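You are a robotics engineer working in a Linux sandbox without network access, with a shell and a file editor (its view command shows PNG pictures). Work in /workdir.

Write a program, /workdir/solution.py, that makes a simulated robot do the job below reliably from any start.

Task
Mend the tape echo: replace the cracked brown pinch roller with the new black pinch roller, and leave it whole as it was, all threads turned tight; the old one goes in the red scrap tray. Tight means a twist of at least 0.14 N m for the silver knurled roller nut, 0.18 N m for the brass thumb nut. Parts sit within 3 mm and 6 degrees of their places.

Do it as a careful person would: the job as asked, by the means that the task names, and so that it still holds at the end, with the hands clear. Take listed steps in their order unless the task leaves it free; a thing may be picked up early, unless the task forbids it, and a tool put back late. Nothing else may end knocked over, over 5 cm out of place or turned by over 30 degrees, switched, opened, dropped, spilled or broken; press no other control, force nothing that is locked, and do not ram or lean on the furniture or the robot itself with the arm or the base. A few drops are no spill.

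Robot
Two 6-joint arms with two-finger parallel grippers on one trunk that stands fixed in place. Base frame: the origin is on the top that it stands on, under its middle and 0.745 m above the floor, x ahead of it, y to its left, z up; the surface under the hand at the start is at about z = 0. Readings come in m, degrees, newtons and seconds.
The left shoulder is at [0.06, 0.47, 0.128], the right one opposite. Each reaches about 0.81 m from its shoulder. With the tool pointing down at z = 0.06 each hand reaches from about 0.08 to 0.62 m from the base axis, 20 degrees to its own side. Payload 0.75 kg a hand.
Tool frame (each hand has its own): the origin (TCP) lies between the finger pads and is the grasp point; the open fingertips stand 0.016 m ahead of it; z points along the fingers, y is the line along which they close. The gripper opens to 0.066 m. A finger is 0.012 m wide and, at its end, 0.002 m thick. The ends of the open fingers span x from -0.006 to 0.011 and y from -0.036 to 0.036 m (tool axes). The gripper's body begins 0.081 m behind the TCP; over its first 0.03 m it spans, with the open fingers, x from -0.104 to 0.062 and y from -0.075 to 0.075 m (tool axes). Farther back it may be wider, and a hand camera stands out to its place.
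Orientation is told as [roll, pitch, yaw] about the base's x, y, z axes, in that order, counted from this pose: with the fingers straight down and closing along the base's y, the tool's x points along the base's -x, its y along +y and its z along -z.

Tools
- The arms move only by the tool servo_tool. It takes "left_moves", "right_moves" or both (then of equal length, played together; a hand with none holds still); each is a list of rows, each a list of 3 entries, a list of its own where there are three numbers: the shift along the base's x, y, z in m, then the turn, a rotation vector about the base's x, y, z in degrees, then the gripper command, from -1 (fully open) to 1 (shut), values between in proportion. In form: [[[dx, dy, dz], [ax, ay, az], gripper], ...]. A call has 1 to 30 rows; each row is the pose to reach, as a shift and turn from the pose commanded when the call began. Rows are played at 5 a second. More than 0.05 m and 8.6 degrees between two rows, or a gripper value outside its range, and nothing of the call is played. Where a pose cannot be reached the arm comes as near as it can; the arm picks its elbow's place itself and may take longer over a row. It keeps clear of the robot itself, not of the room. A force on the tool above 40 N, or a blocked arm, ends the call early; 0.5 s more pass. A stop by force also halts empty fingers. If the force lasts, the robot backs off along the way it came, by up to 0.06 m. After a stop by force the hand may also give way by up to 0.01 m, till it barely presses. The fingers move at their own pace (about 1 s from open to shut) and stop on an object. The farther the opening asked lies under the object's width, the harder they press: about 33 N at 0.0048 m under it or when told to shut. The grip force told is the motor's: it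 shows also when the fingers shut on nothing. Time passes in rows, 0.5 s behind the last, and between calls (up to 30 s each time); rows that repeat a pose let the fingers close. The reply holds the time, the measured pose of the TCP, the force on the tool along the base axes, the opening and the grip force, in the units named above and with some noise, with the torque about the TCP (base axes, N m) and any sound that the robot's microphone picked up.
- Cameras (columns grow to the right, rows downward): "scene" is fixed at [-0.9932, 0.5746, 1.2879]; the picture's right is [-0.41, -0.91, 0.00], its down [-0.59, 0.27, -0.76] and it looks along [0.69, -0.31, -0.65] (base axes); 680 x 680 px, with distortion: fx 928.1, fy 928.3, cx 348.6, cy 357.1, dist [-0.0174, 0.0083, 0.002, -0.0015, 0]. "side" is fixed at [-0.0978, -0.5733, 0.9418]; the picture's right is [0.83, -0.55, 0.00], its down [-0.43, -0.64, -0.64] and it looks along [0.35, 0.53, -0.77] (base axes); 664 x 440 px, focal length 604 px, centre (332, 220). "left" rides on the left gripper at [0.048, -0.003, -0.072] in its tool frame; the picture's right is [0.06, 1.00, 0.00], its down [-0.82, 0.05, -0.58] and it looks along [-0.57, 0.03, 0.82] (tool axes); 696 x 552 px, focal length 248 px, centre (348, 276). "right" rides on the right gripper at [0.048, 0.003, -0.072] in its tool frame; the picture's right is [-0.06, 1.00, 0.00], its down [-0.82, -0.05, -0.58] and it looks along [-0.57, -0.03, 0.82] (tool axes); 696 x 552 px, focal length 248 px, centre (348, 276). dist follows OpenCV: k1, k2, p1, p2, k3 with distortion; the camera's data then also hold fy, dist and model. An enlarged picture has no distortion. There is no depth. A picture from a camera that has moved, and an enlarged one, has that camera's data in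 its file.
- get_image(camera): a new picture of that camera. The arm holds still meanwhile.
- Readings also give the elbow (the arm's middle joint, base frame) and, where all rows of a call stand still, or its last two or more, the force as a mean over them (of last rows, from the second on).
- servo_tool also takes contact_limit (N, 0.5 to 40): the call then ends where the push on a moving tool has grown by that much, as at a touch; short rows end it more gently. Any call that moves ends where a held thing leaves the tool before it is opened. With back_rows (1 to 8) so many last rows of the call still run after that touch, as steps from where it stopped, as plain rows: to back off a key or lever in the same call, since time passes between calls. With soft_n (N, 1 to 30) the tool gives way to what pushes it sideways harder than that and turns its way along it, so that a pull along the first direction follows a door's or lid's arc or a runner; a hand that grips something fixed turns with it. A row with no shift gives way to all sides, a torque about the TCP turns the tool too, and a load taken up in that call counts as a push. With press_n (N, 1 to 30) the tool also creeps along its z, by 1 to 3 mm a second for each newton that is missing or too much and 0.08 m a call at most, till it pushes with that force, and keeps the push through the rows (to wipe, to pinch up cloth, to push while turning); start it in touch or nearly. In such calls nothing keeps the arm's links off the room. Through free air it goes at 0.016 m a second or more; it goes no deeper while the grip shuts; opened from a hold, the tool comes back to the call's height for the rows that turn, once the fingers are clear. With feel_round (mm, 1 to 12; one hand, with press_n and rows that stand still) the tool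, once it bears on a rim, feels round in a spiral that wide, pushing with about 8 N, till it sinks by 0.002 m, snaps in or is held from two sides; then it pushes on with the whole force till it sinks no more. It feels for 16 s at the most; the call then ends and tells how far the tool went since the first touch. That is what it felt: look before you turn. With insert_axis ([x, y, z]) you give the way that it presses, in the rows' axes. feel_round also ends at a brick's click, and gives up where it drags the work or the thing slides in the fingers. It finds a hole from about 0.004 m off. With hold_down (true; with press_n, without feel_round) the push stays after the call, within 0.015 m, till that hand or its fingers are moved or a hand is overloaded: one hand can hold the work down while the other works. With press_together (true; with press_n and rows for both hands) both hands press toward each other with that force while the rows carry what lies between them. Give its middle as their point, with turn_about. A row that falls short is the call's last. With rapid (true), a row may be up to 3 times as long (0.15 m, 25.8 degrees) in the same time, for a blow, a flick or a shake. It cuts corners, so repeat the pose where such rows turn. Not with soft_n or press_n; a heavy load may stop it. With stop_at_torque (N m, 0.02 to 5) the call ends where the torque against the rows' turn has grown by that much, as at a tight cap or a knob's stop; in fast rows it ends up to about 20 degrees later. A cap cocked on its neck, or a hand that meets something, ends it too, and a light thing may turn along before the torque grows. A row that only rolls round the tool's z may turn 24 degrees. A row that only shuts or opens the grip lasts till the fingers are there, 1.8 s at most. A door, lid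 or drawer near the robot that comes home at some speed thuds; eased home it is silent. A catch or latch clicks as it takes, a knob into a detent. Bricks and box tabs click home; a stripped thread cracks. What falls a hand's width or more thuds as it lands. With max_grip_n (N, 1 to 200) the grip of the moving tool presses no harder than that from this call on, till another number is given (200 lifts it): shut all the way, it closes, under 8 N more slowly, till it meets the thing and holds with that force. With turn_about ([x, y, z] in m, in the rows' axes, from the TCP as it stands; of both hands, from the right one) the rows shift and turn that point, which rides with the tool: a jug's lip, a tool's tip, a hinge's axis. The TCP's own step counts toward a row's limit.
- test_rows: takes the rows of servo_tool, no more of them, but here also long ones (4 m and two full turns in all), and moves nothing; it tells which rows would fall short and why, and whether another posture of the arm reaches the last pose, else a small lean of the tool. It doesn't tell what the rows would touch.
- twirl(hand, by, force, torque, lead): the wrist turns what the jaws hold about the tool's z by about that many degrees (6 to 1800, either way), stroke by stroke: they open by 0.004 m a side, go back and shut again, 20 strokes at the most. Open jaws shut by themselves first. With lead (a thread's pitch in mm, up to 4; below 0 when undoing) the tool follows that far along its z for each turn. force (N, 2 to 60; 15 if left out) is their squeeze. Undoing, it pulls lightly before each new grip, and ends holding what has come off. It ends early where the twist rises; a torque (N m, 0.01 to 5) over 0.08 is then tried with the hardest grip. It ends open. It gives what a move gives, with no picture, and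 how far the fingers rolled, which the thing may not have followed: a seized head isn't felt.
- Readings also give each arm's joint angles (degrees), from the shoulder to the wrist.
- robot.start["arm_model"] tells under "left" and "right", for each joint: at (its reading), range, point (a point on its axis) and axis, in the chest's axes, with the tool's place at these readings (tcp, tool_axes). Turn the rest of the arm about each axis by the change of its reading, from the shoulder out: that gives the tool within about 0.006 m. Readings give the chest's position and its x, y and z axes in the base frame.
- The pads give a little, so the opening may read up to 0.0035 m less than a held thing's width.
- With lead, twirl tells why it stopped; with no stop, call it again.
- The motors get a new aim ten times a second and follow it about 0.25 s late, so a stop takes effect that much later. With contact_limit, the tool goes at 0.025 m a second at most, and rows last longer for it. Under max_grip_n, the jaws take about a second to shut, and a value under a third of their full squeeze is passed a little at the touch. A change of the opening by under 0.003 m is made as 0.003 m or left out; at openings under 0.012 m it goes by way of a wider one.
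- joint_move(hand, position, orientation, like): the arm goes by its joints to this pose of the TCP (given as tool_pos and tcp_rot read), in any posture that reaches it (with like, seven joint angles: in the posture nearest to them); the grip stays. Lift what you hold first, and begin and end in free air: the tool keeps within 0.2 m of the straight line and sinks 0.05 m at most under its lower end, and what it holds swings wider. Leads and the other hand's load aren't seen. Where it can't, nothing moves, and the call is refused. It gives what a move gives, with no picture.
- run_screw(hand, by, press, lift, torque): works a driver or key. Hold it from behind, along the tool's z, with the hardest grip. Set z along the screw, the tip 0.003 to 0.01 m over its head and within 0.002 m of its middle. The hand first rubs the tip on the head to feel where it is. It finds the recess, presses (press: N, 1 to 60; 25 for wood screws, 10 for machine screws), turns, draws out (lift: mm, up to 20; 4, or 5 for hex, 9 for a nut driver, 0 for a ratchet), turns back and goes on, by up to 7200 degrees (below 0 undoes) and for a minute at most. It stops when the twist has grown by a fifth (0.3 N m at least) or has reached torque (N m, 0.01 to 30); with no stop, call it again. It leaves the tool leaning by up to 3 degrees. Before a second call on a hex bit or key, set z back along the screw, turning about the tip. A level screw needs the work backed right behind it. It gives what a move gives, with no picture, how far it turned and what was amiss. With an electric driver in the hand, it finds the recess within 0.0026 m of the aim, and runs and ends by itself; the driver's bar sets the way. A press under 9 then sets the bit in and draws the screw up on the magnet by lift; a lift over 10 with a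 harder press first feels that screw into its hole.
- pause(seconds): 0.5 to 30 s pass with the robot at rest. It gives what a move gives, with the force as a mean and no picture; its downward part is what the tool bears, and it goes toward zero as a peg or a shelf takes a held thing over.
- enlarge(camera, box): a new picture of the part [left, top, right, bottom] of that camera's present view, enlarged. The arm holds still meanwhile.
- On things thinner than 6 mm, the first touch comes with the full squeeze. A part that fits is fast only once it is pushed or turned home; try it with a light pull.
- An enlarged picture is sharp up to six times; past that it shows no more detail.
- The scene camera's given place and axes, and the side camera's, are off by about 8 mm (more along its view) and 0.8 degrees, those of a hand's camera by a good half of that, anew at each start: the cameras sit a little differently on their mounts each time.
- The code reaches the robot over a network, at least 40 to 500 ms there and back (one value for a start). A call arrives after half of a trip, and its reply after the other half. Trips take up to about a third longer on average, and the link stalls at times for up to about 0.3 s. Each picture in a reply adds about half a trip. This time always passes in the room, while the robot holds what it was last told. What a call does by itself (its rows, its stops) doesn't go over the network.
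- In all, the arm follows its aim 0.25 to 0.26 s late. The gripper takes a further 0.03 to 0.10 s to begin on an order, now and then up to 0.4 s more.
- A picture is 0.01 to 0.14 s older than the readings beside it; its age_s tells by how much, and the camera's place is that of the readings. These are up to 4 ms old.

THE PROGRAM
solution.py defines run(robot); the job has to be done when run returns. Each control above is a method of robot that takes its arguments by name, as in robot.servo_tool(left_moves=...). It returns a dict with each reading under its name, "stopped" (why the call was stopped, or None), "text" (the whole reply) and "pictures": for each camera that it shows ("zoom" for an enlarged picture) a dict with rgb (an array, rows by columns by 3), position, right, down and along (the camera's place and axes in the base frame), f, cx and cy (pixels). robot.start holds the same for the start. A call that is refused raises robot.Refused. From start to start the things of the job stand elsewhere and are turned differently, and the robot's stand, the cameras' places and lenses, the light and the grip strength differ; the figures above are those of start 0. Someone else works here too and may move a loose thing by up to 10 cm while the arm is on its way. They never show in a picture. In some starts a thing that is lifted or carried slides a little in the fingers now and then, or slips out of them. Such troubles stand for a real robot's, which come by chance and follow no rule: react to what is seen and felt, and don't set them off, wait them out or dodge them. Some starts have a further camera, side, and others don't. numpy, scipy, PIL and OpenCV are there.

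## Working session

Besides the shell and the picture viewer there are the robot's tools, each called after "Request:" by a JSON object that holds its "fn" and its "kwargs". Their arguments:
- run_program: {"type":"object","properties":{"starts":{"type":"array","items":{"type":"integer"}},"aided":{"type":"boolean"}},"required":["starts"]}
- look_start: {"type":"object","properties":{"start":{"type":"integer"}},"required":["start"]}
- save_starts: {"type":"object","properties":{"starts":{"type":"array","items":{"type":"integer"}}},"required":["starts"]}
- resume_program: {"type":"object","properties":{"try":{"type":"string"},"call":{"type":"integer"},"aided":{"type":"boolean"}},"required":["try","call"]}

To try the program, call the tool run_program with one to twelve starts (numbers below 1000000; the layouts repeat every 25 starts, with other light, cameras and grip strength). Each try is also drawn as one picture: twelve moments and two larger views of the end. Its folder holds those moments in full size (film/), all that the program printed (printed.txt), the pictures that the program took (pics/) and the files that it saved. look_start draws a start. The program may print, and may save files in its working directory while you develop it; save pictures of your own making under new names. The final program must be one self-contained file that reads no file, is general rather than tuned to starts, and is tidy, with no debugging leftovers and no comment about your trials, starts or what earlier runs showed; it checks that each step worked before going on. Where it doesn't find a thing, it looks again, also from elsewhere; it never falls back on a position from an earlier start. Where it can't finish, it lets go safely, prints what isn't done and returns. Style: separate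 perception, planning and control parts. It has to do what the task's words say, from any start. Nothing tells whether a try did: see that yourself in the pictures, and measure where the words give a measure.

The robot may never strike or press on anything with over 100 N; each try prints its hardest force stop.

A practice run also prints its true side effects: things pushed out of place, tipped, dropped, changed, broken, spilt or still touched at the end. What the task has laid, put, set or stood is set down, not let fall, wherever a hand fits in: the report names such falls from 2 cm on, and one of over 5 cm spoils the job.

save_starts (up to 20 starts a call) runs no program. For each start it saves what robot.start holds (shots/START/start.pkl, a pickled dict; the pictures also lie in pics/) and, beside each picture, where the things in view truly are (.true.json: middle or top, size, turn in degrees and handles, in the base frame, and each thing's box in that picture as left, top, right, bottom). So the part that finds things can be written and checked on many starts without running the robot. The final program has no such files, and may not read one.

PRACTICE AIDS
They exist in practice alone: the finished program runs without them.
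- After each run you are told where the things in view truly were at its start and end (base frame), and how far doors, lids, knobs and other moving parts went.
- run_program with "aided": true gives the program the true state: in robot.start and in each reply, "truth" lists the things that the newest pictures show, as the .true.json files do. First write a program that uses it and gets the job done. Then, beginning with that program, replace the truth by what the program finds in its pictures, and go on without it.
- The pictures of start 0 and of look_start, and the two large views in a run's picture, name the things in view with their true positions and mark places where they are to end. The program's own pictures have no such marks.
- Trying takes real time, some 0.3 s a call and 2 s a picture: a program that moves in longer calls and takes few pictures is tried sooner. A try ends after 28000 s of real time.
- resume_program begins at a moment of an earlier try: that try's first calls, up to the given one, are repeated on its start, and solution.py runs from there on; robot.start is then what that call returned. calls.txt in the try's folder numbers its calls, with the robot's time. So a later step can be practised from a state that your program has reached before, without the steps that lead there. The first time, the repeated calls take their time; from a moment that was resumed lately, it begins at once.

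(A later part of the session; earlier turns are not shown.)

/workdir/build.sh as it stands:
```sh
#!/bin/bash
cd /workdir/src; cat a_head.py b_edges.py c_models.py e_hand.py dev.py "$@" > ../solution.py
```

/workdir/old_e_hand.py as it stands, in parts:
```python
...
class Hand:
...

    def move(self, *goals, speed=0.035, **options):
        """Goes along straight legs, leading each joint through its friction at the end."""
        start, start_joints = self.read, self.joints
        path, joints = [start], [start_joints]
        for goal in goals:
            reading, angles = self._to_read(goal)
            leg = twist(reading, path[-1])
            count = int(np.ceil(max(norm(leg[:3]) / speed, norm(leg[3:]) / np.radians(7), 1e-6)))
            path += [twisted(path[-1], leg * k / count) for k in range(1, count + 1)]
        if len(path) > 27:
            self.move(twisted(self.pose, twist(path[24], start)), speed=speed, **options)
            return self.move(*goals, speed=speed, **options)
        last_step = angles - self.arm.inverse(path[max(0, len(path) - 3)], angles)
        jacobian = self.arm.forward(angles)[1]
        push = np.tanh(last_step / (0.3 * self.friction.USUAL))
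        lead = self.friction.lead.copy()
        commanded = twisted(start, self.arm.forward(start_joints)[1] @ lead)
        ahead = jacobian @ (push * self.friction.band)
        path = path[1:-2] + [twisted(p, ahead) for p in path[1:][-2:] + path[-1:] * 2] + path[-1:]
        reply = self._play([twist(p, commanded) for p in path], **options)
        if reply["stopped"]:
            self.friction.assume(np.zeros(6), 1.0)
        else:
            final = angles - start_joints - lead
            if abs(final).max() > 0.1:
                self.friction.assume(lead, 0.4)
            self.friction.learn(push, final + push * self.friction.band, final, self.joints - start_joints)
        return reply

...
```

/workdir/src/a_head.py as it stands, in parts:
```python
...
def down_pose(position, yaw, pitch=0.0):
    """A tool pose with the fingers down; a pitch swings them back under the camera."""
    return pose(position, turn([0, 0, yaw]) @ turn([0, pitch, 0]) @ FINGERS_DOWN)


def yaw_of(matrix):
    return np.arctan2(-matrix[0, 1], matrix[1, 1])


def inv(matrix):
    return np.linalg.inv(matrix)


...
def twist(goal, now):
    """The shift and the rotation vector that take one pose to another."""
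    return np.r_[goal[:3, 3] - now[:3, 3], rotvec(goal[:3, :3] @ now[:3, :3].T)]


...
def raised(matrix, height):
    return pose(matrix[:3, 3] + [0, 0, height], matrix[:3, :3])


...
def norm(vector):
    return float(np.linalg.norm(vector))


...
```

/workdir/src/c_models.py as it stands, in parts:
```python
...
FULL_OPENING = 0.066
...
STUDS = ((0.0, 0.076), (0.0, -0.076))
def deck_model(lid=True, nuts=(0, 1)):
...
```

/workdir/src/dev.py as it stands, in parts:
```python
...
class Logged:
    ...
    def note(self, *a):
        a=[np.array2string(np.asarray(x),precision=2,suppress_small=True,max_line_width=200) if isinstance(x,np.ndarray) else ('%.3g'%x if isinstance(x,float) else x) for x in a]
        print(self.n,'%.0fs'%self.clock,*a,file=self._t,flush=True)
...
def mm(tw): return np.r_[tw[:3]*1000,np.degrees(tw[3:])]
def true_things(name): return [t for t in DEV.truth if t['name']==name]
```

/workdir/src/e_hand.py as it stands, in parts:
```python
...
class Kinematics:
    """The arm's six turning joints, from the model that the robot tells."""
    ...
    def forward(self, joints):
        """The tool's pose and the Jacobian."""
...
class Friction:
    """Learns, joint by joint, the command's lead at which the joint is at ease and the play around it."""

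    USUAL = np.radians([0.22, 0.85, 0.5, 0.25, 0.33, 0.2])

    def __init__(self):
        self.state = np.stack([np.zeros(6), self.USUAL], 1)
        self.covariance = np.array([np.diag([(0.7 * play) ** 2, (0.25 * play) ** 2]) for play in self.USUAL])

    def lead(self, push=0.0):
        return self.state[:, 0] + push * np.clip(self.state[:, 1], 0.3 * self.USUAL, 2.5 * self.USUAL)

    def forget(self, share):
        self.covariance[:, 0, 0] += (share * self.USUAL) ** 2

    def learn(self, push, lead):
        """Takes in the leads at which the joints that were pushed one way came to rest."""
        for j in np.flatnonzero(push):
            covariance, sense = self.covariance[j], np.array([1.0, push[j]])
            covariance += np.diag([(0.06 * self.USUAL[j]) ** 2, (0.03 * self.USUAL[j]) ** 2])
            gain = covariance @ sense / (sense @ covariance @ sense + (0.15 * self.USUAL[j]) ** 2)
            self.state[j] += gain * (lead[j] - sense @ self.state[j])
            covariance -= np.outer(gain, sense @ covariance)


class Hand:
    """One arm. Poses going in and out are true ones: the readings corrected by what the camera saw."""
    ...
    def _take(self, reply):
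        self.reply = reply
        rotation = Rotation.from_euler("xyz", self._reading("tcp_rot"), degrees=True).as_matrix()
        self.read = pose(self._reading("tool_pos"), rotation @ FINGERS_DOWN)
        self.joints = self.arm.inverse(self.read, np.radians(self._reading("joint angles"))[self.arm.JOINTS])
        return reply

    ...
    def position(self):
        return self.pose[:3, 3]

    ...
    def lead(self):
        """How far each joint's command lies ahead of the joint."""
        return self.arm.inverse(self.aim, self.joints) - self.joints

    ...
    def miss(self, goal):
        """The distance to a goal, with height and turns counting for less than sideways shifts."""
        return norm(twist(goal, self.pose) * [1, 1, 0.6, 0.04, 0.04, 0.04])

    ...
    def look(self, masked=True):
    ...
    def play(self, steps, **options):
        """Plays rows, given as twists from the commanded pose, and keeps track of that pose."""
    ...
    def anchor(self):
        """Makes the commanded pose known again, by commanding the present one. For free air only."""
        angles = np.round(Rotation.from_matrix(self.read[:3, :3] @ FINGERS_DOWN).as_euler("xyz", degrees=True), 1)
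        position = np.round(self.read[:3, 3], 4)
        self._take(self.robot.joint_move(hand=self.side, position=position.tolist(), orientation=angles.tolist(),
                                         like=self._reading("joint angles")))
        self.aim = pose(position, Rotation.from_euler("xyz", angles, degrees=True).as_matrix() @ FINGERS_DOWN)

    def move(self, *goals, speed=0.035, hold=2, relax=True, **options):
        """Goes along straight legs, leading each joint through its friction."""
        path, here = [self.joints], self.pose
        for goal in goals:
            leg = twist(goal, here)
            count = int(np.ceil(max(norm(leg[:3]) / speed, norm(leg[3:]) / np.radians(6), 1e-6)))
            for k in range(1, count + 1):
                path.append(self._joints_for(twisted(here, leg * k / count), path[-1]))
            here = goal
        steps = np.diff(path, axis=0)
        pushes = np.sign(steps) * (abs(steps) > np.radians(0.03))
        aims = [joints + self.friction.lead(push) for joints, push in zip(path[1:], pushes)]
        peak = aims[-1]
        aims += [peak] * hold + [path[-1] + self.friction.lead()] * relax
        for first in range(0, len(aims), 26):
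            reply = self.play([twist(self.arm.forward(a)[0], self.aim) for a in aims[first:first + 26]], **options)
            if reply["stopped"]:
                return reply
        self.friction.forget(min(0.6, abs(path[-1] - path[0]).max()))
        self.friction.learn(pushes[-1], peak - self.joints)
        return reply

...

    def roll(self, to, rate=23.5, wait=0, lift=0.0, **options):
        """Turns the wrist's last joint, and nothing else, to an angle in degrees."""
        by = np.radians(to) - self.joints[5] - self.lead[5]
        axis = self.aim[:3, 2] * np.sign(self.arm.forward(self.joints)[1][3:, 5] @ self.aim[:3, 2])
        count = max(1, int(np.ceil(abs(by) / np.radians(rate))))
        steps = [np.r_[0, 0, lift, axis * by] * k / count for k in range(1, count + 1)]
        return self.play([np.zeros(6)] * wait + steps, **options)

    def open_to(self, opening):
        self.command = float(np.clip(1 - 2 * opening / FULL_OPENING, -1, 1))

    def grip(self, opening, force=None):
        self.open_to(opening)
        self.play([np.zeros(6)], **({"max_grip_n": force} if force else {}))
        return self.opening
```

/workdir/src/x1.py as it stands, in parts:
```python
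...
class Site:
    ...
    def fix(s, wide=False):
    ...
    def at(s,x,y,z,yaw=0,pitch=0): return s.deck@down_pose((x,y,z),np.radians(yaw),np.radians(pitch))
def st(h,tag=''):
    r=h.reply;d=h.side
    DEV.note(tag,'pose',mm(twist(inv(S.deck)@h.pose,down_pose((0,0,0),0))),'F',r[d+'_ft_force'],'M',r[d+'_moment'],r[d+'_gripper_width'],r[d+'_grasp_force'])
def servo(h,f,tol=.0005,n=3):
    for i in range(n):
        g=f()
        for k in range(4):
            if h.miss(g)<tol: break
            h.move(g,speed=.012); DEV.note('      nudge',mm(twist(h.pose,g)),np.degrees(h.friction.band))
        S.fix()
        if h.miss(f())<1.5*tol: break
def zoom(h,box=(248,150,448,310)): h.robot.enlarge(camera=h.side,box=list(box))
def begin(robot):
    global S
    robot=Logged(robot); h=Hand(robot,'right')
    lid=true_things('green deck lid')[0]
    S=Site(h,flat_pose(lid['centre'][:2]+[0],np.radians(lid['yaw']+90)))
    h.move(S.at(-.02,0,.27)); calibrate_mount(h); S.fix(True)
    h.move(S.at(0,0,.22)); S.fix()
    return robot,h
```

```bash
cd /workdir && for s in 6 0; do cut -c1-170 runs/007_start$s/trace.txt | head -62; done
```

```text
0 0s start q6 14 lead [-0.  0. -0.  0.  0. -0.] aim-read [0. 0. 0. 0. 0. 0.] M [0.03, 0.02, -0.02]
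1 3s moved q6 57 lead [-0.33 -0.7   0.38  0.35 -0.4  -0.21] aim-read [ 0.2 -1.5  2.7  0.8 -0.1 -0.1] M [0.02, 0.01, 0.03]
2 5s roll q6 165 lead [-0.41 -0.81  0.66  0.52 -1.37  0.28] aim-read [ 1.4   0.4   1.9   1.55 -0.4  -0.65] M [0.1, -0.14, 0.01]
3 8s roll q6 -164 lead [ 0.06 -0.74  0.66 -0.18 -1.64 -0.91] aim-read [ 1.4   1.7   1.4   1.35 -1.08  0.96] M [-0.02, 0.05, -0.02]
4 11s roll q6 45 lead [-0.17 -0.72 -0.21  0.28  0.08  0.08] aim-read [-0.4  -0.9   5.9   0.86 -0.23 -0.23] M [0.04, 0.05, 0.03]
5 12s anchored q6 45 lead [-0.1  -0.16  0.05  0.07 -0.1   0.01] aim-read [ 0.3  -0.3   0.8   0.22 -0.06 -0.1 ] M [-0.01, -0.02, -0.03]
6 14s roll q6 165 lead [-0.06 -0.3  -0.17 -0.01 -0.06  0.32] aim-read [ 0.5  -0.1   2.9   0.43 -0.3  -0.39] M [-0.03, -0.03, 0.0]
7 16s roll q6 80 lead [-0.07 -0.32 -0.19  0.05 -0.01 -0.49] aim-read [ 0.3  -0.1   3.1   0.46 -0.23  0.42] M [0.1, -0.06, 0.0]
8 17s roll q6 1 lead [-0.02 -0.34 -0.22 -0.    0.   -0.62] aim-read [ 0.2   0.    3.4   0.47 -0.29  0.6 ] M [-0.06, 0.05, -0.01]
9 19s roll q6 -79 lead [-0.01 -0.34 -0.28 -0.05 -0.   -0.65] aim-read [ 0.4   0.1   3.7   0.5  -0.37  0.63] M [-0.11, 0.08, -0.02]
10 20s roll q6 -164 lead [-0.05 -0.39 -0.24  0.01 -0.07 -0.68] aim-read [ 0.4   0.1   3.8   0.59 -0.35  0.63] M [0.0, 0.05, -0.01]
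11 22s roll q6 -81 lead [-0.02 -0.43 -0.2  -0.04 -0.08  0.64] aim-read [ 0.3   0.    3.9   0.57 -0.43 -0.66] M [-0.08, 0.04, -0.02]
12 24s roll q6 -1 lead [ 0.   -0.41 -0.26 -0.07 -0.08  0.66] aim-read [ 0.4   0.2   4.1   0.59 -0.48 -0.66] M [-0.02, 0.04, -0.04]
13 25s roll q6 80 lead [-0.01 -0.41 -0.26 -0.09 -0.07  0.47] aim-read [ 0.5   0.1   4.1   0.57 -0.49 -0.48] M [-0.09, 0.06, 0.03]
14 27s roll q6 164 lead [-0.03 -0.46 -0.25 -0.12 -0.15  0.65] aim-read [ 0.8   0.1   4.4   0.66 -0.59 -0.69] M [-0.08, 0.04, 0.02]
15 30s roll q6 -164 lead [ 0.   -0.54 -0.17  0.08 -0.1  -0.7 ] aim-read [-0.3   0.1   4.5   0.73 -0.36  0.71] M [-0.01, 0.04, 0.01]
16 34s roll q6 164 lead [ 0.   -0.56 -0.34 -0.02  0.06  0.57] aim-read [ 0.   -0.1   5.5   0.69 -0.49 -0.57] M [0.12, -0.04, -0.01]
17 38s roll q6 -164 lead [ 0.04 -0.58 -0.33 -0.05  0.03 -0.78] aim-read [-0.1   0.    5.6   0.72 -0.5   0.81] M [0.05, 0.03, 0.04]
18 41s roll q6 44 lead [ 0.01 -0.57 -0.35  0.01 -0.07  0.5 ] aim-read [ 0.1   0.4   5.6   0.83 -0.54 -0.48] M [0.05, 0.01, 0.0]
19 43s move [ 1.03  0.1  -7.06 -0.5   0.5  -0.1 ]
20 44s       nudge [ 1.53 -0.7  -1.66 -0.5   0.2  -0.1 ] [-0.07 -1.08 -0.05 -0.08 -0.15 -0.08] [0.21 1.07 0.48 0.2  0.21 0.19]
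21 46s       nudge [ 0.13 -2.1  -1.36 -0.2   0.   -0.2 ] [-0.02 -1.01 -0.32 -0.04 -0.1  -0.1 ] [0.21 1.04 0.24 0.22 0.17 0.19]
22 47s       nudge [-0.37 -0.3  -0.76 -0.2  -0.    0.1 ] [-0.05 -1.02 -0.36 -0.01 -0.11 -0.09] [0.21 1.04 0.26 0.24 0.17 0.18]
23 49s move [-1.09 -0.85 -0.77  0.    0.2  -0.  ]
24 51s       nudge [ 0.31 -0.75  0.03 -0.   -0.1  -0.1 ] [-0.01 -0.9  -0.57 -0.05 -0.04 -0.08] [0.21 1.08 0.32 0.21 0.17 0.17]
25 52s       nudge [ 0.11  0.35  0.13  0.   -0.    0.1 ] [-0.02 -0.92 -0.54 -0.05 -0.06 -0.05] [0.21 1.07 0.31 0.21 0.17 0.16]
26 54s       nudge [ 0.61  0.25  0.13  0.1  -0.1   0.2 ] [-0.02 -0.93 -0.52 -0.05 -0.02  0.04] [0.21 1.08 0.32 0.21 0.15 0.22]
27 56s move [ 1.23  0.44  1.5   0.1  -0.1   0.1 ]
28 57s       nudge [-1.07 -0.26  0.4  -0.    0.    0.1 ] [-0.01 -0.93 -0.36 -0.05 -0.11  0.12] [0.21 1.08 0.37 0.21 0.13 0.24]
29 59s       nudge [ 0.53 -0.06 -0.3   0.1  -0.   -0.1 ] [ 0.03 -0.93 -0.39 -0.05 -0.07  0.12] [0.18 1.08 0.39 0.21 0.11 0.24]
30 60s       nudge [ 0.53  0.24  0.   -0.   -0.2  -0.2 ] [ 0.02 -0.93 -0.38  0.02 -0.04  0.12] [0.18 1.08 0.38 0.18 0.13 0.24]
31 62s move [-1.8   0.62 -0.15  0.1   0.1  -0.1 ]
32 64s       nudge [ 0.4   0.02 -1.05 -0.2   0.1   0.  ] [-0.06 -0.96 -0.44 -0.04 -0.02 -0.02] [0.15 1.04 0.39 0.16 0.13 0.21]
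33 65s       nudge [ 0.6   0.72 -0.55  0.1  -0.   -0.  ] [-0.05 -0.99 -0.44 -0.04  0.04 -0.  ] [0.16 1.06 0.39 0.16 0.1  0.22]
34 67s       nudge [ 0.3  -0.78 -0.05 -0.1  -0.1  -0.  ] [-0.04 -0.97 -0.48 -0.    0.04  0.01] [0.16 1.05 0.37 0.15 0.1  0.22]
35 68s move [ 0.02  0.27 -0.72 -0.2   0.1  -0.2 ]
36 70s       nudge [ 0.02  0.27 -0.42 -0.2   0.1   0.3 ] [-0.07 -1.13 -0.36  0.01 -0.09 -0.01] [0.17 1.05 0.39 0.15 0.14 0.23]
37 72s       nudge [ 0.82 -0.03  0.58  0.1  -0.1  -0.2 ] [-0.04 -1.13 -0.33  0.01 -0.08 -0.05] [0.16 1.05 0.4  0.15 0.13 0.21]
38 73s       nudge [-0.78  0.07 -0.92 -0.1  -0.    0.1 ] [-0.08 -1.13 -0.39  0.01 -0.08 -0.06] [0.13 1.05 0.38 0.15 0.13 0.21]
39 75s move [ 0.92  0.78  0.75  0.3  -0.3   0.2 ]
40 76s       nudge [ 0.02  0.48 -0.45  0.    0.2  -0.1 ] [-0.08 -1.16 -0.32 -0.01  0.04  0.03] [0.13 1.02 0.39 0.15 0.11 0.19]
41 78s       nudge [ 0.22 -0.32  1.05  0.   -0.1   0.2 ] [-0.07 -1.14 -0.27  0.02  0.    0.1 ] [0.13 1.01 0.4  0.13 0.13 0.16]
42 80s       nudge [ 0.12 -0.22  0.75 -0.   -0.1  -0.2 ] [-0.07 -1.13 -0.25  0.04 -0.02  0.03] [0.13 1.02 0.4  0.14 0.13 0.12]
43 81s move [ 0.08 -1.47  0.6   0.1  -0.   -0.3 ]
44 83s       nudge [ 0.18  0.93 -0.1  -0.1   0.2   0.1 ] [ 0.01 -1.09 -0.25 -0.03 -0.09  0.  ] [0.15 1.02 0.4  0.16 0.11 0.1 ]
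45 84s       nudge [ 0.38  0.13 -0.6  -0.    0.   -0.  ] [ 0.01 -1.11 -0.26 -0.03 -0.05  0.01] [0.15 1.03 0.39 0.16 0.1  0.1 ]
46 86s       nudge [ 0.18 -0.07  2.3   0.4  -0.3   0.  ] [ 0.02 -1.02 -0.25 -0.03 -0.01  0.02] [0.15 0.99 0.39 0.16 0.12 0.1 ]
47 88s move [-0.63 -1.62 -0.56 -0.   -0.1  -0.1 ]
48 89s       nudge [-0.33 -0.62 -0.06  0.   -0.   -0.1 ] [ 0.02 -0.76 -0.62 -0.03  0.14 -0.06] [0.15 0.99 0.45 0.16 0.14 0.12]
49 91s       nudge [-0.03  0.08  0.24  0.   -0.    0.3 ] [ 0.02 -0.77 -0.6  -0.03  0.12  0.03] [0.15 0.99 0.45 0.16 0.14 0.08]
50 92s       nudge [-0.03 -0.02  0.34 -0.1  -0.   -0.  ] [ 0.02 -0.77 -0.54 -0.03  0.06  0.02] [0.15 0.99 0.48 0.16 0.17 0.08]
51 94s move [ 0.63  1.85 -0.75 -0.2   0.1   0.  ]
52 96s       nudge [ 0.13  0.55 -2.05 -0.1   0.1   0.  ] [-0.04 -1.1  -0.34 -0.03  0.02 -0.03] [0.16 0.98 0.53 0.16 0.18 0.09]
53 97s       nudge [ 0.63  0.35  0.45  0.1  -0.    0.  ] [-0.04 -1.13 -0.27 -0.03  0.01 -0.03] [0.16 0.99 0.49 0.16 0.18 0.09]
54 99s       nudge [ 0.93 -0.15  0.45 -0.1  -0.1  -0.  ] [-0.02 -1.16 -0.21  0.04  0.01 -0.  ] [0.18 1.   0.52 0.14 0.18 0.1 ]
55 100s move [-0.95 -1.95  1.21 -0.   -0.2  -0.1 ]
56 102s       nudge [-0.25 -0.75  0.01  0.2   0.3  -0.2 ] [ 0.05 -0.88 -0.42 -0.01  0.   -0.07] [0.13 1.   0.53 0.13 0.17 0.09]
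57 104s       nudge [ 0.55  0.35  0.01  0.   -0.   -0.  ] [ 0.07 -0.92 -0.37 -0.01  0.   -0.07] [0.13 0.99 0.51 0.13 0.17 0.09]
58 105s       nudge [-0.35 -0.85  0.21 -0.2  -0.1   0.1 ] [ 0.04 -0.89 -0.4  -0.01  0.   -0.05] [0.13 0.97 0.5  0.13 0.17 0.1 ]
59 107s move [ 1.    0.7  -0.54 -0.2   0.1   0.2 ]
60 108s       nudge [-0.1  -0.1  -1.44 -0.2   0.1   0.1 ] [ 0.06 -1.1  -0.28  0.01 -0.09  0.1 ] [0.12 0.94 0.52 0.13 0.19 0.08]
61 110s       nudge [ 0.3   0.4   0.86  0.   -0.1   0.1 ] [ 0.06 -1.12 -0.18  0.01 -0.09  0.12] [0.12 0.95 0.47 0.13 0.19 0.08]
0 0s start q6 62 lead [-0. -0.  0. -0. -0. -0.] aim-read [0. 0. 0. 0. 0. 0.] M [0.05, 0.0, -0.01]
1 2s moved q6 57 lead [-0.11  0.16 -0.28 -0.14  0.15 -0.32] aim-read [ 1.4 -0.1  0.4 -0.1 -0.1  0.2] M [0.08, -0.09, -0.02]
2 4s roll q6 165 lead [-0.64  0.07  0.86  1.43 -2.01  0.03] aim-read [ 1.8   4.1  -5.1   1.67  0.61 -0.55] M [0.05, -0.02, 0.01]
3 7s roll q6 -164 lead [-0.33 -0.73  1.98  1.03 -3.11 -0.98] aim-read [ 0.6   3.4  -5.6   2.12 -0.14  0.74] M [-0.1, 0.09, 0.04]
4 10s roll q6 44 lead [ 0.29 -0.68  0.52 -0.41 -0.7   0.89] aim-read [-0.7  -0.2   1.8   0.48 -0.82 -0.63] M [-0.11, 0.05, 0.04]
5 11s anchored q6 44 lead [ 0.04 -0.02 -0.12 -0.    0.15 -0.16] aim-read [-0.3  0.   0.8 -0.   0.   0.2] M [0.03, -0.04, 0.02]
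6 12s roll q6 164 lead [ 0.03 -0.14 -0.16  0.1   0.04  0.53] aim-read [-0.4   0.4   1.8   0.27 -0.07 -0.49] M [0.01, 0.03, -0.02]
7 14s roll q6 80 lead [ 0.02 -0.22 -0.25  0.01  0.14 -0.27] aim-read [-0.2   0.    2.8   0.28 -0.18  0.3 ] M [0.04, -0.06, 0.0]
8 15s roll q6 1 lead [ 0.03 -0.45 -0.19  0.09 -0.1  -0.56] aim-read [-0.4   0.4   4.    0.68 -0.32  0.6 ] M [-0.1, 0.09, 0.02]
9 17s roll q6 -79 lead [ 0.05 -0.48 -0.17  0.   -0.14 -0.56] aim-read [-0.2   0.3   4.1   0.68 -0.43  0.61] M [-0.06, -0.02, 0.04]
10 18s roll q6 -164 lead [ 0.07 -0.51 -0.17 -0.05 -0.1  -0.65] aim-read [-0.3   0.1   4.3   0.64 -0.46  0.72] M [-0.07, -0.01, 0.01]
11 20s roll q6 -81 lead [ 0.08 -0.49 -0.24  0.05  0.02  0.67] aim-read [-0.7   0.2   4.5   0.61 -0.36 -0.59] M [-0.04, 0.01, -0.02]
12 21s roll q6 -1 lead [ 0.03 -0.45 -0.33  0.03  0.13  0.81] aim-read [-0.4   0.    4.7   0.55 -0.34 -0.77] M [0.08, -0.06, 0.0]
13 22s roll q6 80 lead [ 0.03 -0.5  -0.24  0.01 -0.1   0.43] aim-read [-0.1   0.3   4.6   0.7  -0.46 -0.4 ] M [0.11, -0.04, 0.01]
14 24s roll q6 164 lead [ 0.02 -0.53 -0.22  0.08 -0.15  0.81] aim-read [-0.2   0.4   4.7   0.78 -0.45 -0.79] M [0.02, -0.05, -0.04]
15 28s roll q6 -165 lead [-0.05 -0.57 -0.22  0.13 -0.15 -0.34] aim-read [ 0.    0.2   4.9   0.85 -0.4   0.3 ] M [-0.09, -0.01, 0.0]
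16 31s roll q6 164 lead [-0.06 -0.62 -0.22  0.07 -0.06  0.62] aim-read [ 0.   -0.3   5.3   0.78 -0.45 -0.68] M [0.06, -0.02, 0.0]
17 35s roll q6 -164 lead [-0.05 -0.65 -0.27  0.05  0.12 -0.54] aim-read [-0.3  -0.7   5.8   0.71 -0.4   0.5 ] M [0.09, -0.05, -0.01]
18 37s roll q6 44 lead [-0.05 -0.55 -0.41  0.08  0.04  0.76] aim-read [ 0.1   0.1   5.8   0.8  -0.45 -0.81] M [0.13, -0.11, -0.05]
19 39s move [ 1.33  0.9  -5.46 -0.9   0.3   0.3 ]
20 40s       nudge [ 1.13  1.3  -4.96 -0.4   0.5  -0.3 ] [-0.06 -0.84 -0.28 -0.04  0.11 -0.19] [0.17 0.88 0.48 0.17 0.32 0.29]
21 42s       nudge [-0.37  0.4  -2.56 -0.4   0.2   0.3 ] [-0.1  -0.95 -0.33 -0.03  0.09 -0.11] [0.14 0.9  0.52 0.16 0.3  0.22]
22 43s       nudge [ 0.53  1.3  -0.16  0.3   0.    0.1 ] [-0.08 -0.98 -0.3  -0.08  0.16 -0.07] [0.13 0.9  0.5  0.12 0.25 0.25]
23 45s move [ 0.21 -0.05 -0.77 -0.3   0.1   0.2 ]
24 46s       nudge [ 0.11  0.85 -1.47  0.    0.2  -0.  ] [-0.1  -1.16 -0.24 -0.09  0.1   0.01] [0.14 0.86 0.49 0.07 0.27 0.22]
25 48s       nudge [ 0.71 -0.45 -0.87 -0.3  -0.1  -0.  ] [-0.1  -1.19 -0.24 -0.01  0.08  0.01] [0.14 0.88 0.49 0.03 0.26 0.22]
26 49s       nudge [ 0.11  0.55 -0.77  0.    0.1   0.  ] [-0.1  -1.23 -0.24 -0.02  0.09  0.01] [0.14 0.9  0.49 0.02 0.25 0.22]
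27 51s move [-0.87 -1.26 -0.2  -0.1   0.1  -0.2 ]
28 52s       nudge [ 0.03 -0.86  0.3   0.1  -0.2   0.  ] [-0.09 -1.03 -0.47 -0.05  0.15 -0.06] [0.14 0.95 0.5  0.03 0.21 0.2 ]
29 54s       nudge [-0.47 -0.36  0.5  -0.    0.1   0.1 ] [-0.09 -1.01 -0.47 -0.07  0.11 -0.06] [0.14 0.96 0.5  0.03 0.19 0.2 ]
30 55s       nudge [ 0.13 -0.36 -0.1  -0.2   0.   -0.1 ] [-0.09 -1.03 -0.47 -0.05  0.05 -0.09] [0.14 0.95 0.5  0.02 0.21 0.18]
31 57s move [ 0.5  -0.18  1.65  0.    0.1  -0.1 ]
32 58s       nudge [ 0.9   0.12  0.45 -0.1  -0.2  -0.  ] [-0.03 -1.1  -0.19  0.   -0.17 -0.08] [ 0.15  0.97  0.51 -0.01  0.19  0.18]
33 60s       nudge [ 0.4  -0.28 -0.85 -0.2  -0.1  -0.  ] [-0.03 -1.12 -0.21  0.09 -0.17 -0.08] [0.15 0.98 0.5  0.03 0.19 0.18]
34 61s       nudge [-0.6   0.72 -0.25  0.3   0.2  -0.  ] [-0.03 -1.11 -0.25  0.01 -0.17 -0.08] [ 0.15  0.97  0.52 -0.    0.19  0.18]
35 62s move [-0.18  0.17 -1.22  0.2  -0.   -0.  ]
36 64s       nudge [ 0.62  0.47 -0.42  0.   -0.1  -0.  ] [-0.02 -1.09 -0.41 -0.07  0.08 -0.08] [0.15 0.98 0.55 0.02 0.18 0.18]
37 66s       nudge [ 0.22 -0.23 -0.12 -0.2  -0.   -0.  ] [-0.02 -1.12 -0.37 -0.01  0.02 -0.08] [0.15 1.   0.57 0.05 0.15 0.18]
38 67s       nudge [ 0.12  0.07 -0.12 -0.1  -0.   -0.  ] [-0.02 -1.14 -0.34  0.02 -0.   -0.08] [0.15 1.01 0.59 0.06 0.17 0.18]
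39 68s move [-0.58 -0.72  0.15  0.2   0.    0.  ]
40 70s       nudge [ 0.22 -0.32  0.75  0.   -0.    0.  ] [ 0.04 -0.98 -0.46 -0.05  0.04 -0.02] [0.15 1.   0.54 0.06 0.13 0.19]
41 71s       nudge [ 0.52 -0.42  0.75 -0.1  -0.1  -0.  ] [ 0.05 -0.98 -0.41 -0.05 -0.02 -0.01] [0.16 1.   0.56 0.06 0.15 0.19]
42 72s       nudge [ 0.82 -0.02  0.65  0.1  -0.2   0.  ] [ 0.05 -0.98 -0.39 -0.01  0.01  0.01] [0.16 1.   0.57 0.07 0.14 0.19]
43 74s move [-1.22  0.23  0.7  -0.1   0.1  -0.1 ]
44 75s       nudge [ 0.88  0.03 -0.2   0.   -0.1  -0.  ] [-0.01 -0.99 -0.3  -0.02 -0.11 -0.1 ] [0.13 1.   0.56 0.07 0.1  0.17]
45 77s       nudge [-0.52 -0.27 -0.6  -0.1  -0.    0.  ] [-0.03 -0.97 -0.35 -0.   -0.09 -0.12] [0.12 0.99 0.54 0.08 0.1  0.16]
46 78s       nudge [-0.62  0.43 -0.7   0.1   0.1   0.1 ] [-0.04 -0.96 -0.41 -0.05 -0.04 -0.1 ] [0.13 0.99 0.57 0.07 0.12 0.15]
47 80s move [ 1.47  0.28  0.94  0.2  -0.1   0.1 ]
48 81s       nudge [-1.03 -0.22 -1.16 -0.3   0.1   0.2 ] [-0.01 -1.01 -0.34 -0.06 -0.03  0.05] [0.14 1.   0.51 0.07 0.12 0.18]
49 83s       nudge [ 0.07  0.58  1.64  0.3  -0.1   0.  ] [-0.01 -1.01 -0.26 -0.08 -0.03  0.05] [0.14 1.   0.48 0.06 0.12 0.18]
50 84s       nudge [ 0.47  0.28 -1.06 -0.2   0.   -0.1 ] [-0.01 -1.08 -0.25 -0.05 -0.03  0.05] [0.14 0.97 0.48 0.05 0.12 0.18]
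51 86s move [-2.07  0.15 -0.05 -0.1   0.1   0.  ]
52 87s       nudge [ 0.33 -0.85 -0.25  0.1  -0.    0.  ] [-0.09 -0.97 -0.43 -0.05 -0.01 -0.03] [0.15 0.99 0.51 0.05 0.12 0.21]
53 89s       nudge [ 0.63  0.35 -1.05 -0.1  -0.1  -0.  ] [-0.09 -1.01 -0.43 -0.01  0.04 -0.04] [0.15 0.98 0.51 0.03 0.15 0.21]
54 90s       nudge [ 0.13 -0.45 -0.25 -0.2  -0.   -0.  ] [-0.09 -1.03 -0.43  0.04 -0.   -0.04] [0.15 0.99 0.51 0.05 0.13 0.21]
55 92s move [ 0.85  0.85  1.51  0.5  -0.3   0.  ]
56 93s       nudge [-0.65 -0.15 -1.39 -0.2   0.3   0.1 ] [-0.07 -1.01 -0.51  0.04  0.11  0.01] [0.15 0.97 0.49 0.05 0.15 0.22]
57 94s       nudge [ 0.55  1.05  1.31  0.3  -0.   -0.1 ] [-0.07 -1.04 -0.37 -0.04  0.1  -0.  ] [0.15 0.98 0.44 0.08 0.15 0.21]
58 96s       nudge [-0.95 -0.55  0.41 -0.1  -0.1   0.1 ] [-0.12 -0.99 -0.41  0.01  0.1  -0.02] [0.14 0.96 0.42 0.07 0.15 0.22]
59 98s move [-1.    0.1  -0.54 -0.4   0.3   0.  ]
60 99s       nudge [ 1.    0.7  -0.74  0.   -0.    0.  ] [-0.15 -1.19 -0.27 -0.01 -0.08 -0.05] [0.15 0.96 0.45 0.07 0.2  0.23]
61 101s       nudge [ 1.    0.4  -0.34  0.   -0.1  -0.  ] [-0.13 -1.23 -0.24 -0.01 -0.05 -0.03] [0.16 0.98 0.45 0.07 0.21 0.24]
```

```bash
cd /workdir && python3 - <<'E'
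s=open('src/e_hand.py').read()
s=s.replace('''    USUAL = np.radians([0.22, 0.85, 0.5, 0.25, 0.33, 0.2])

    def __init__(self):
        self.state = np.stack([np.zeros(6), self.USUAL], 1)''','''    SAG = np.radians([0, -1.0, -0.35, 0, 0, 0])
    USUAL = np.radians([0.17, 0.95, 0.48, 0.12, 0.17, 0.18])

    def __init__(self):
        self.state = np.stack([self.SAG, self.USUAL], 1)''')
a=s.index('        steps = np.diff(path, axis=0)'); b=s.index('    def roll(')
s=s[:a]+'''        return self._follow(path, **options)

    def _follow(self, path, hold=2, relax=True, **options):
        steps = np.diff(path, axis=0)
        pushes = np.sign(steps) * (abs(steps) > np.radians(0.03))
        aims = [joints + self.friction.lead(push) for joints, push in zip(path[1:], pushes)]
        peak = aims[-1]
        aims += [peak] * hold + [path[-1] + self.friction.lead()] * relax
        for first in range(0, len(aims), 26):
            reply = self.play([twist(self.arm.forward(a)[0], self.aim) for a in aims[first:first + 26]], **options)
            if reply["stopped"]:
                return reply
        self.friction.forget(min(0.6, abs(path[-1] - path[0]).max()))
        self.friction.learn(pushes[-1], peak - self.joints)
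        return reply

    def settle(self, goal, tolerance=0.0004, tries=5):
        """Nudges the tool to the goal; the last millimetre is left to the wrist, which has little friction."""
        for _ in range(tries):
            error = twist(goal, self.pose)
            if norm(error[:3]) > 0.004 or norm(error[3:]) > np.radians(0.9):
                self.move(goal, speed=0.012)
            elif norm(error[:2]) > tolerance or abs(error[2]) > 2.5 * tolerance:
                jacobian = self.arm.forward(self.joints + self.offsets)[1]
                rows, used = ([0, 1, 2], [1, 3, 4]) if abs(error[2]) > 2 * tolerance else ([0, 1], [3, 4])
                step = np.zeros(6)
                step[used] = np.linalg.lstsq(jacobian[np.ix_(rows, used)], error[rows], rcond=0.1)[0]
                self._follow([self.joints, self.joints + 0.85 * step])
            else:
                break
        return self.miss(goal)

'''+s[b:]
s=s.replace("def move(self, *goals, speed=0.035, hold=2, relax=True, **options):","def move(self, *goals, speed=0.035, **options):")
open('src/e_hand.py','w').write(s)
s=open('src/x1.py').read()
a=s.index('def servo('); b=s.index('def zoom')
s=s[:a]+'''def servo(h,f,tol=.0005,n=3):
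    for i in range(n):
        n0=DEV.n; h.settle(f(),tol); DEV.note('      settled in',DEV.n-n0,mm(twist(h.pose,f())))
        S.fix()
        if h.miss(f())<1.5*tol: break
def checkpoint(h,name):
    h.grip((1-h.command)/2*FULL_OPENING)
    r=h.robot; h.robot=None
    _pickle.dump((h.__dict__|{'arm':h.arm.__dict__,'friction':h.friction.__dict__},{k:v for k,v in S.__dict__.items() if k not in('hand','model')}),open('ck_%s.pkl'%name,'wb')); h.robot=r
    print('checkpoint',name,'call',DEV.n)
def restore(robot,path,n):
    global S
    robot=Logged(robot); robot.n=n
    hd,sd=_pickle.load(open(path,'rb'))
    h=Hand.__new__(Hand); h.__dict__.update(hd); h.robot=robot
    h.arm=Kinematics.__new__(Kinematics); h.arm.__dict__.update(hd['arm']); h.friction=Friction(); h.friction.__dict__.update(hd['friction'])
    S=Site(h,sd['deck']); S.__dict__.update(sd); h._take(robot.start)
    return robot,h
'''+s[b:]
s=s.replace("h=Hand(robot,'right')\n","h=Hand(robot,'right'); h.anchor()\n")
open('src/x1.py','w').write(s)
E
cat > src/x2.py <<'E'
def nuts(name='brass thumb nut'): return [(t['centre'],t['yaw'],t['tilt']) for t in true_things(name)]
def unscrew(h,x,y,z0,width,force=15,first_try=6.0,pitch=.001,name='brass thumb nut'):
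    turns=0
    for k in range(14):
        h.command=1.0; q0=h.joints[5]
        h.roll(-165,wait=1,lift=pitch*abs(q0+2.88)/6.28,max_grip_n=force)
        turns+=abs(h.joints[5]-q0)/2/np.pi
        st(h,'stroke %d turns %.1f'%(k,turns)); DEV.note('      ',nuts(name))
        if turns>first_try:
            p=h.pose
            h.move(raised(p,.005),speed=.002,relax=False); rise=h.position[2]-p[2,3]; st(h,'   pull %.1f'%(rise*1000)); DEV.note('      ',nuts(name),np.degrees(h.lead))
            if rise>.0035: return True
            h.move(p)
        h.open_to(width+.008)
        h.roll(165,wait=1); st(h,'   back')
        g=S.deck@down_pose((x,y,z0+turns*pitch),yaw_of(inv(S.deck)@h.pose))
        n0=DEV.n; h.settle(g,.0008,3)
        if DEV.n>n0: st(h,'   settled')
def lower(h,depth,limit=6):
    z=h.position[2]
    h.move(raised(h.pose,-depth),speed=.004,contact_limit=limit,hold=0,relax=False)
    st(h,'lowered %.1f'%((z-h.position[2])*1000))
E
cat > src/x3.py <<'E'
def run(robot):
    robot,h=begin(robot)
    yaw0=yaw_of(S.deck)
    for i,(x,y) in enumerate(STUDS):
        h.move(S.at(x,y,.19)); S.fix()
        h.grip(.044)
        h.move(S.at(x,y,.165)); S.fix()
        servo(h,lambda:S.at(x,y,.143),.0007,1); st(h,'at nut')
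        if not unscrew(h,x,y,.143,.0274,first_try=5.0 if i==0 else 6.0): return
        S.model=deck_model(nuts=[1] if i==0 else [])
        h.move(raised(h.pose,.02),speed=.01); h.look(); zoom(h); DEV.note(nuts())
        h.roll(np.degrees(h.joints[0]-yaw0)); h.move(S.at(x,y,.185)); S.fix(); zoom(h); DEV.note(nuts())
        h.move(S.at(x,y,.20))
        P=(.37,-.40-.06*i)
        h.move(down_pose((*P,.2),0),down_pose((*P,.035),0)); h.look()
        lower(h,.03); DEV.note(nuts())
        h.grip(.044); h.move(raised(h.pose,.025)); h.look(); zoom(h); DEV.note(nuts())
        h.move(down_pose((*P,.2),0))
    h.move(S.at(0,0,.2)); h.grip(.066); S.fix(); zoom(h)
    h.move(S.at(0,0,.17)); S.fix()
    servo(h,lambda:S.at(.002,0,.144),.0007,1)
    checkpoint(h,'lid')
    h.grip(0,30); st(h,'lid gripped'); h.look()
    for z in (.16,.19,.22,.25):
        h.move(S.at(.002,0,z),speed=.012); st(h); h.look(); DEV.note(true_things('green deck lid'))
    h.move(down_pose((.27,-.62,.25),0),down_pose((.27,-.62,.09),0)); h.look()
    lower(h,.03); DEV.note(true_things('green deck lid'))
    h.grip(.066); h.move(raised(h.pose,.06)); h.look(); h.move(down_pose((.27,-.62,.22),0)); h.look()
    S.model=deck_model(lid=False,nuts=[])
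    h.move(S.at(0,0,.24)); S.fix(); h.move(S.at(.02,0,.19)); S.fix(); h.move(S.at(-.05,0,.2,0,-25)); S.fix(); h.move(S.at(0,0,.2,90)); S.fix()
    DEV.note(DEV.truth)
    checkpoint(h,'open')
E
./build.sh x1.py x2.py x3.py
```

```text
(no output)
```

Request:
{"fn": "run_program", "kwargs": {"starts": [6], "aided": true}}

```text
start 6: the program ran to its end; ended at 292 s after 140 calls; force stops 0; side effects: none; picture: runs/008_start6/film.png
truly, at the start (base frame, m): tape echo deck middle [0.205, -0.172, 0.069], turned -67.0 degrees; new black pinch roller middle [0.21, -0.451, 0.015], turned 107.0 degrees; green deck lid middle [0.227, -0.163, 0.109], turned -67.0 degrees; brass thumb nut middle [0.197, -0.093, 0.13], turned -67.0 degrees; brass thumb nut middle [0.257, -0.233, 0.131], turned -67.0 degrees; echo scrap top [0.245, 0.169, 0.004], turned -101.0 degrees; yellow tour t-shirt middle [0.356, 0.486, 0.031], its own corners (two of the hem, then the upper outer ends) [[0.368, 0.454, 0.009], [0.375, 0.48, 0.001], [0.443, 0.544, 0.001], [0.257, 0.459, 0.002]], the middle of its top edge [0.34, 0.53, 0.002], 21% lying open; tape echo leaflet middle [0.539, -0.385, 0.133], turned -93.0 degrees; spare part board middle [0.244, -0.403, 0.009], turned -92.0 degrees; red scrap tray middle [0.245, 0.169, 0.015], turned -101.0 degrees
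truly, at the end (base frame, m): tape echo deck middle [0.205, -0.172, 0.069], turned -67.0 degrees; new black pinch roller middle [0.21, -0.451, 0.015], turned 107.0 degrees; green deck lid middle [0.268, -0.619, 0.039], turned -90.0 degrees; black head cover middle [0.227, -0.163, 0.093], turned -67.0 degrees; brass thumb nut middle [0.364, -0.401, 0.006], turned 4.0 degrees; brass thumb nut middle [0.364, -0.46, 0.006], turned 3.0 degrees; echo scrap top [0.245, 0.169, 0.004], turned -101.0 degrees; yellow tour t-shirt middle [0.356, 0.486, 0.031], its own corners (two of the hem, then the upper outer ends) [[0.368, 0.454, 0.009], [0.375, 0.48, 0.001], [0.443, 0.544, 0.001], [0.257, 0.459, 0.002]], the middle of its top edge [0.34, 0.53, 0.002], 21% lying open; spare part board middle [0.244, -0.403, 0.009], turned -92.0 degrees; red scrap tray middle [0.245, 0.169, 0.015], turned -101.0 degrees; tape echo leaflet middle [0.539, -0.385, 0.133], turned -93.0 degrees
checkpoint lid call 113
checkpoint open call 140
```

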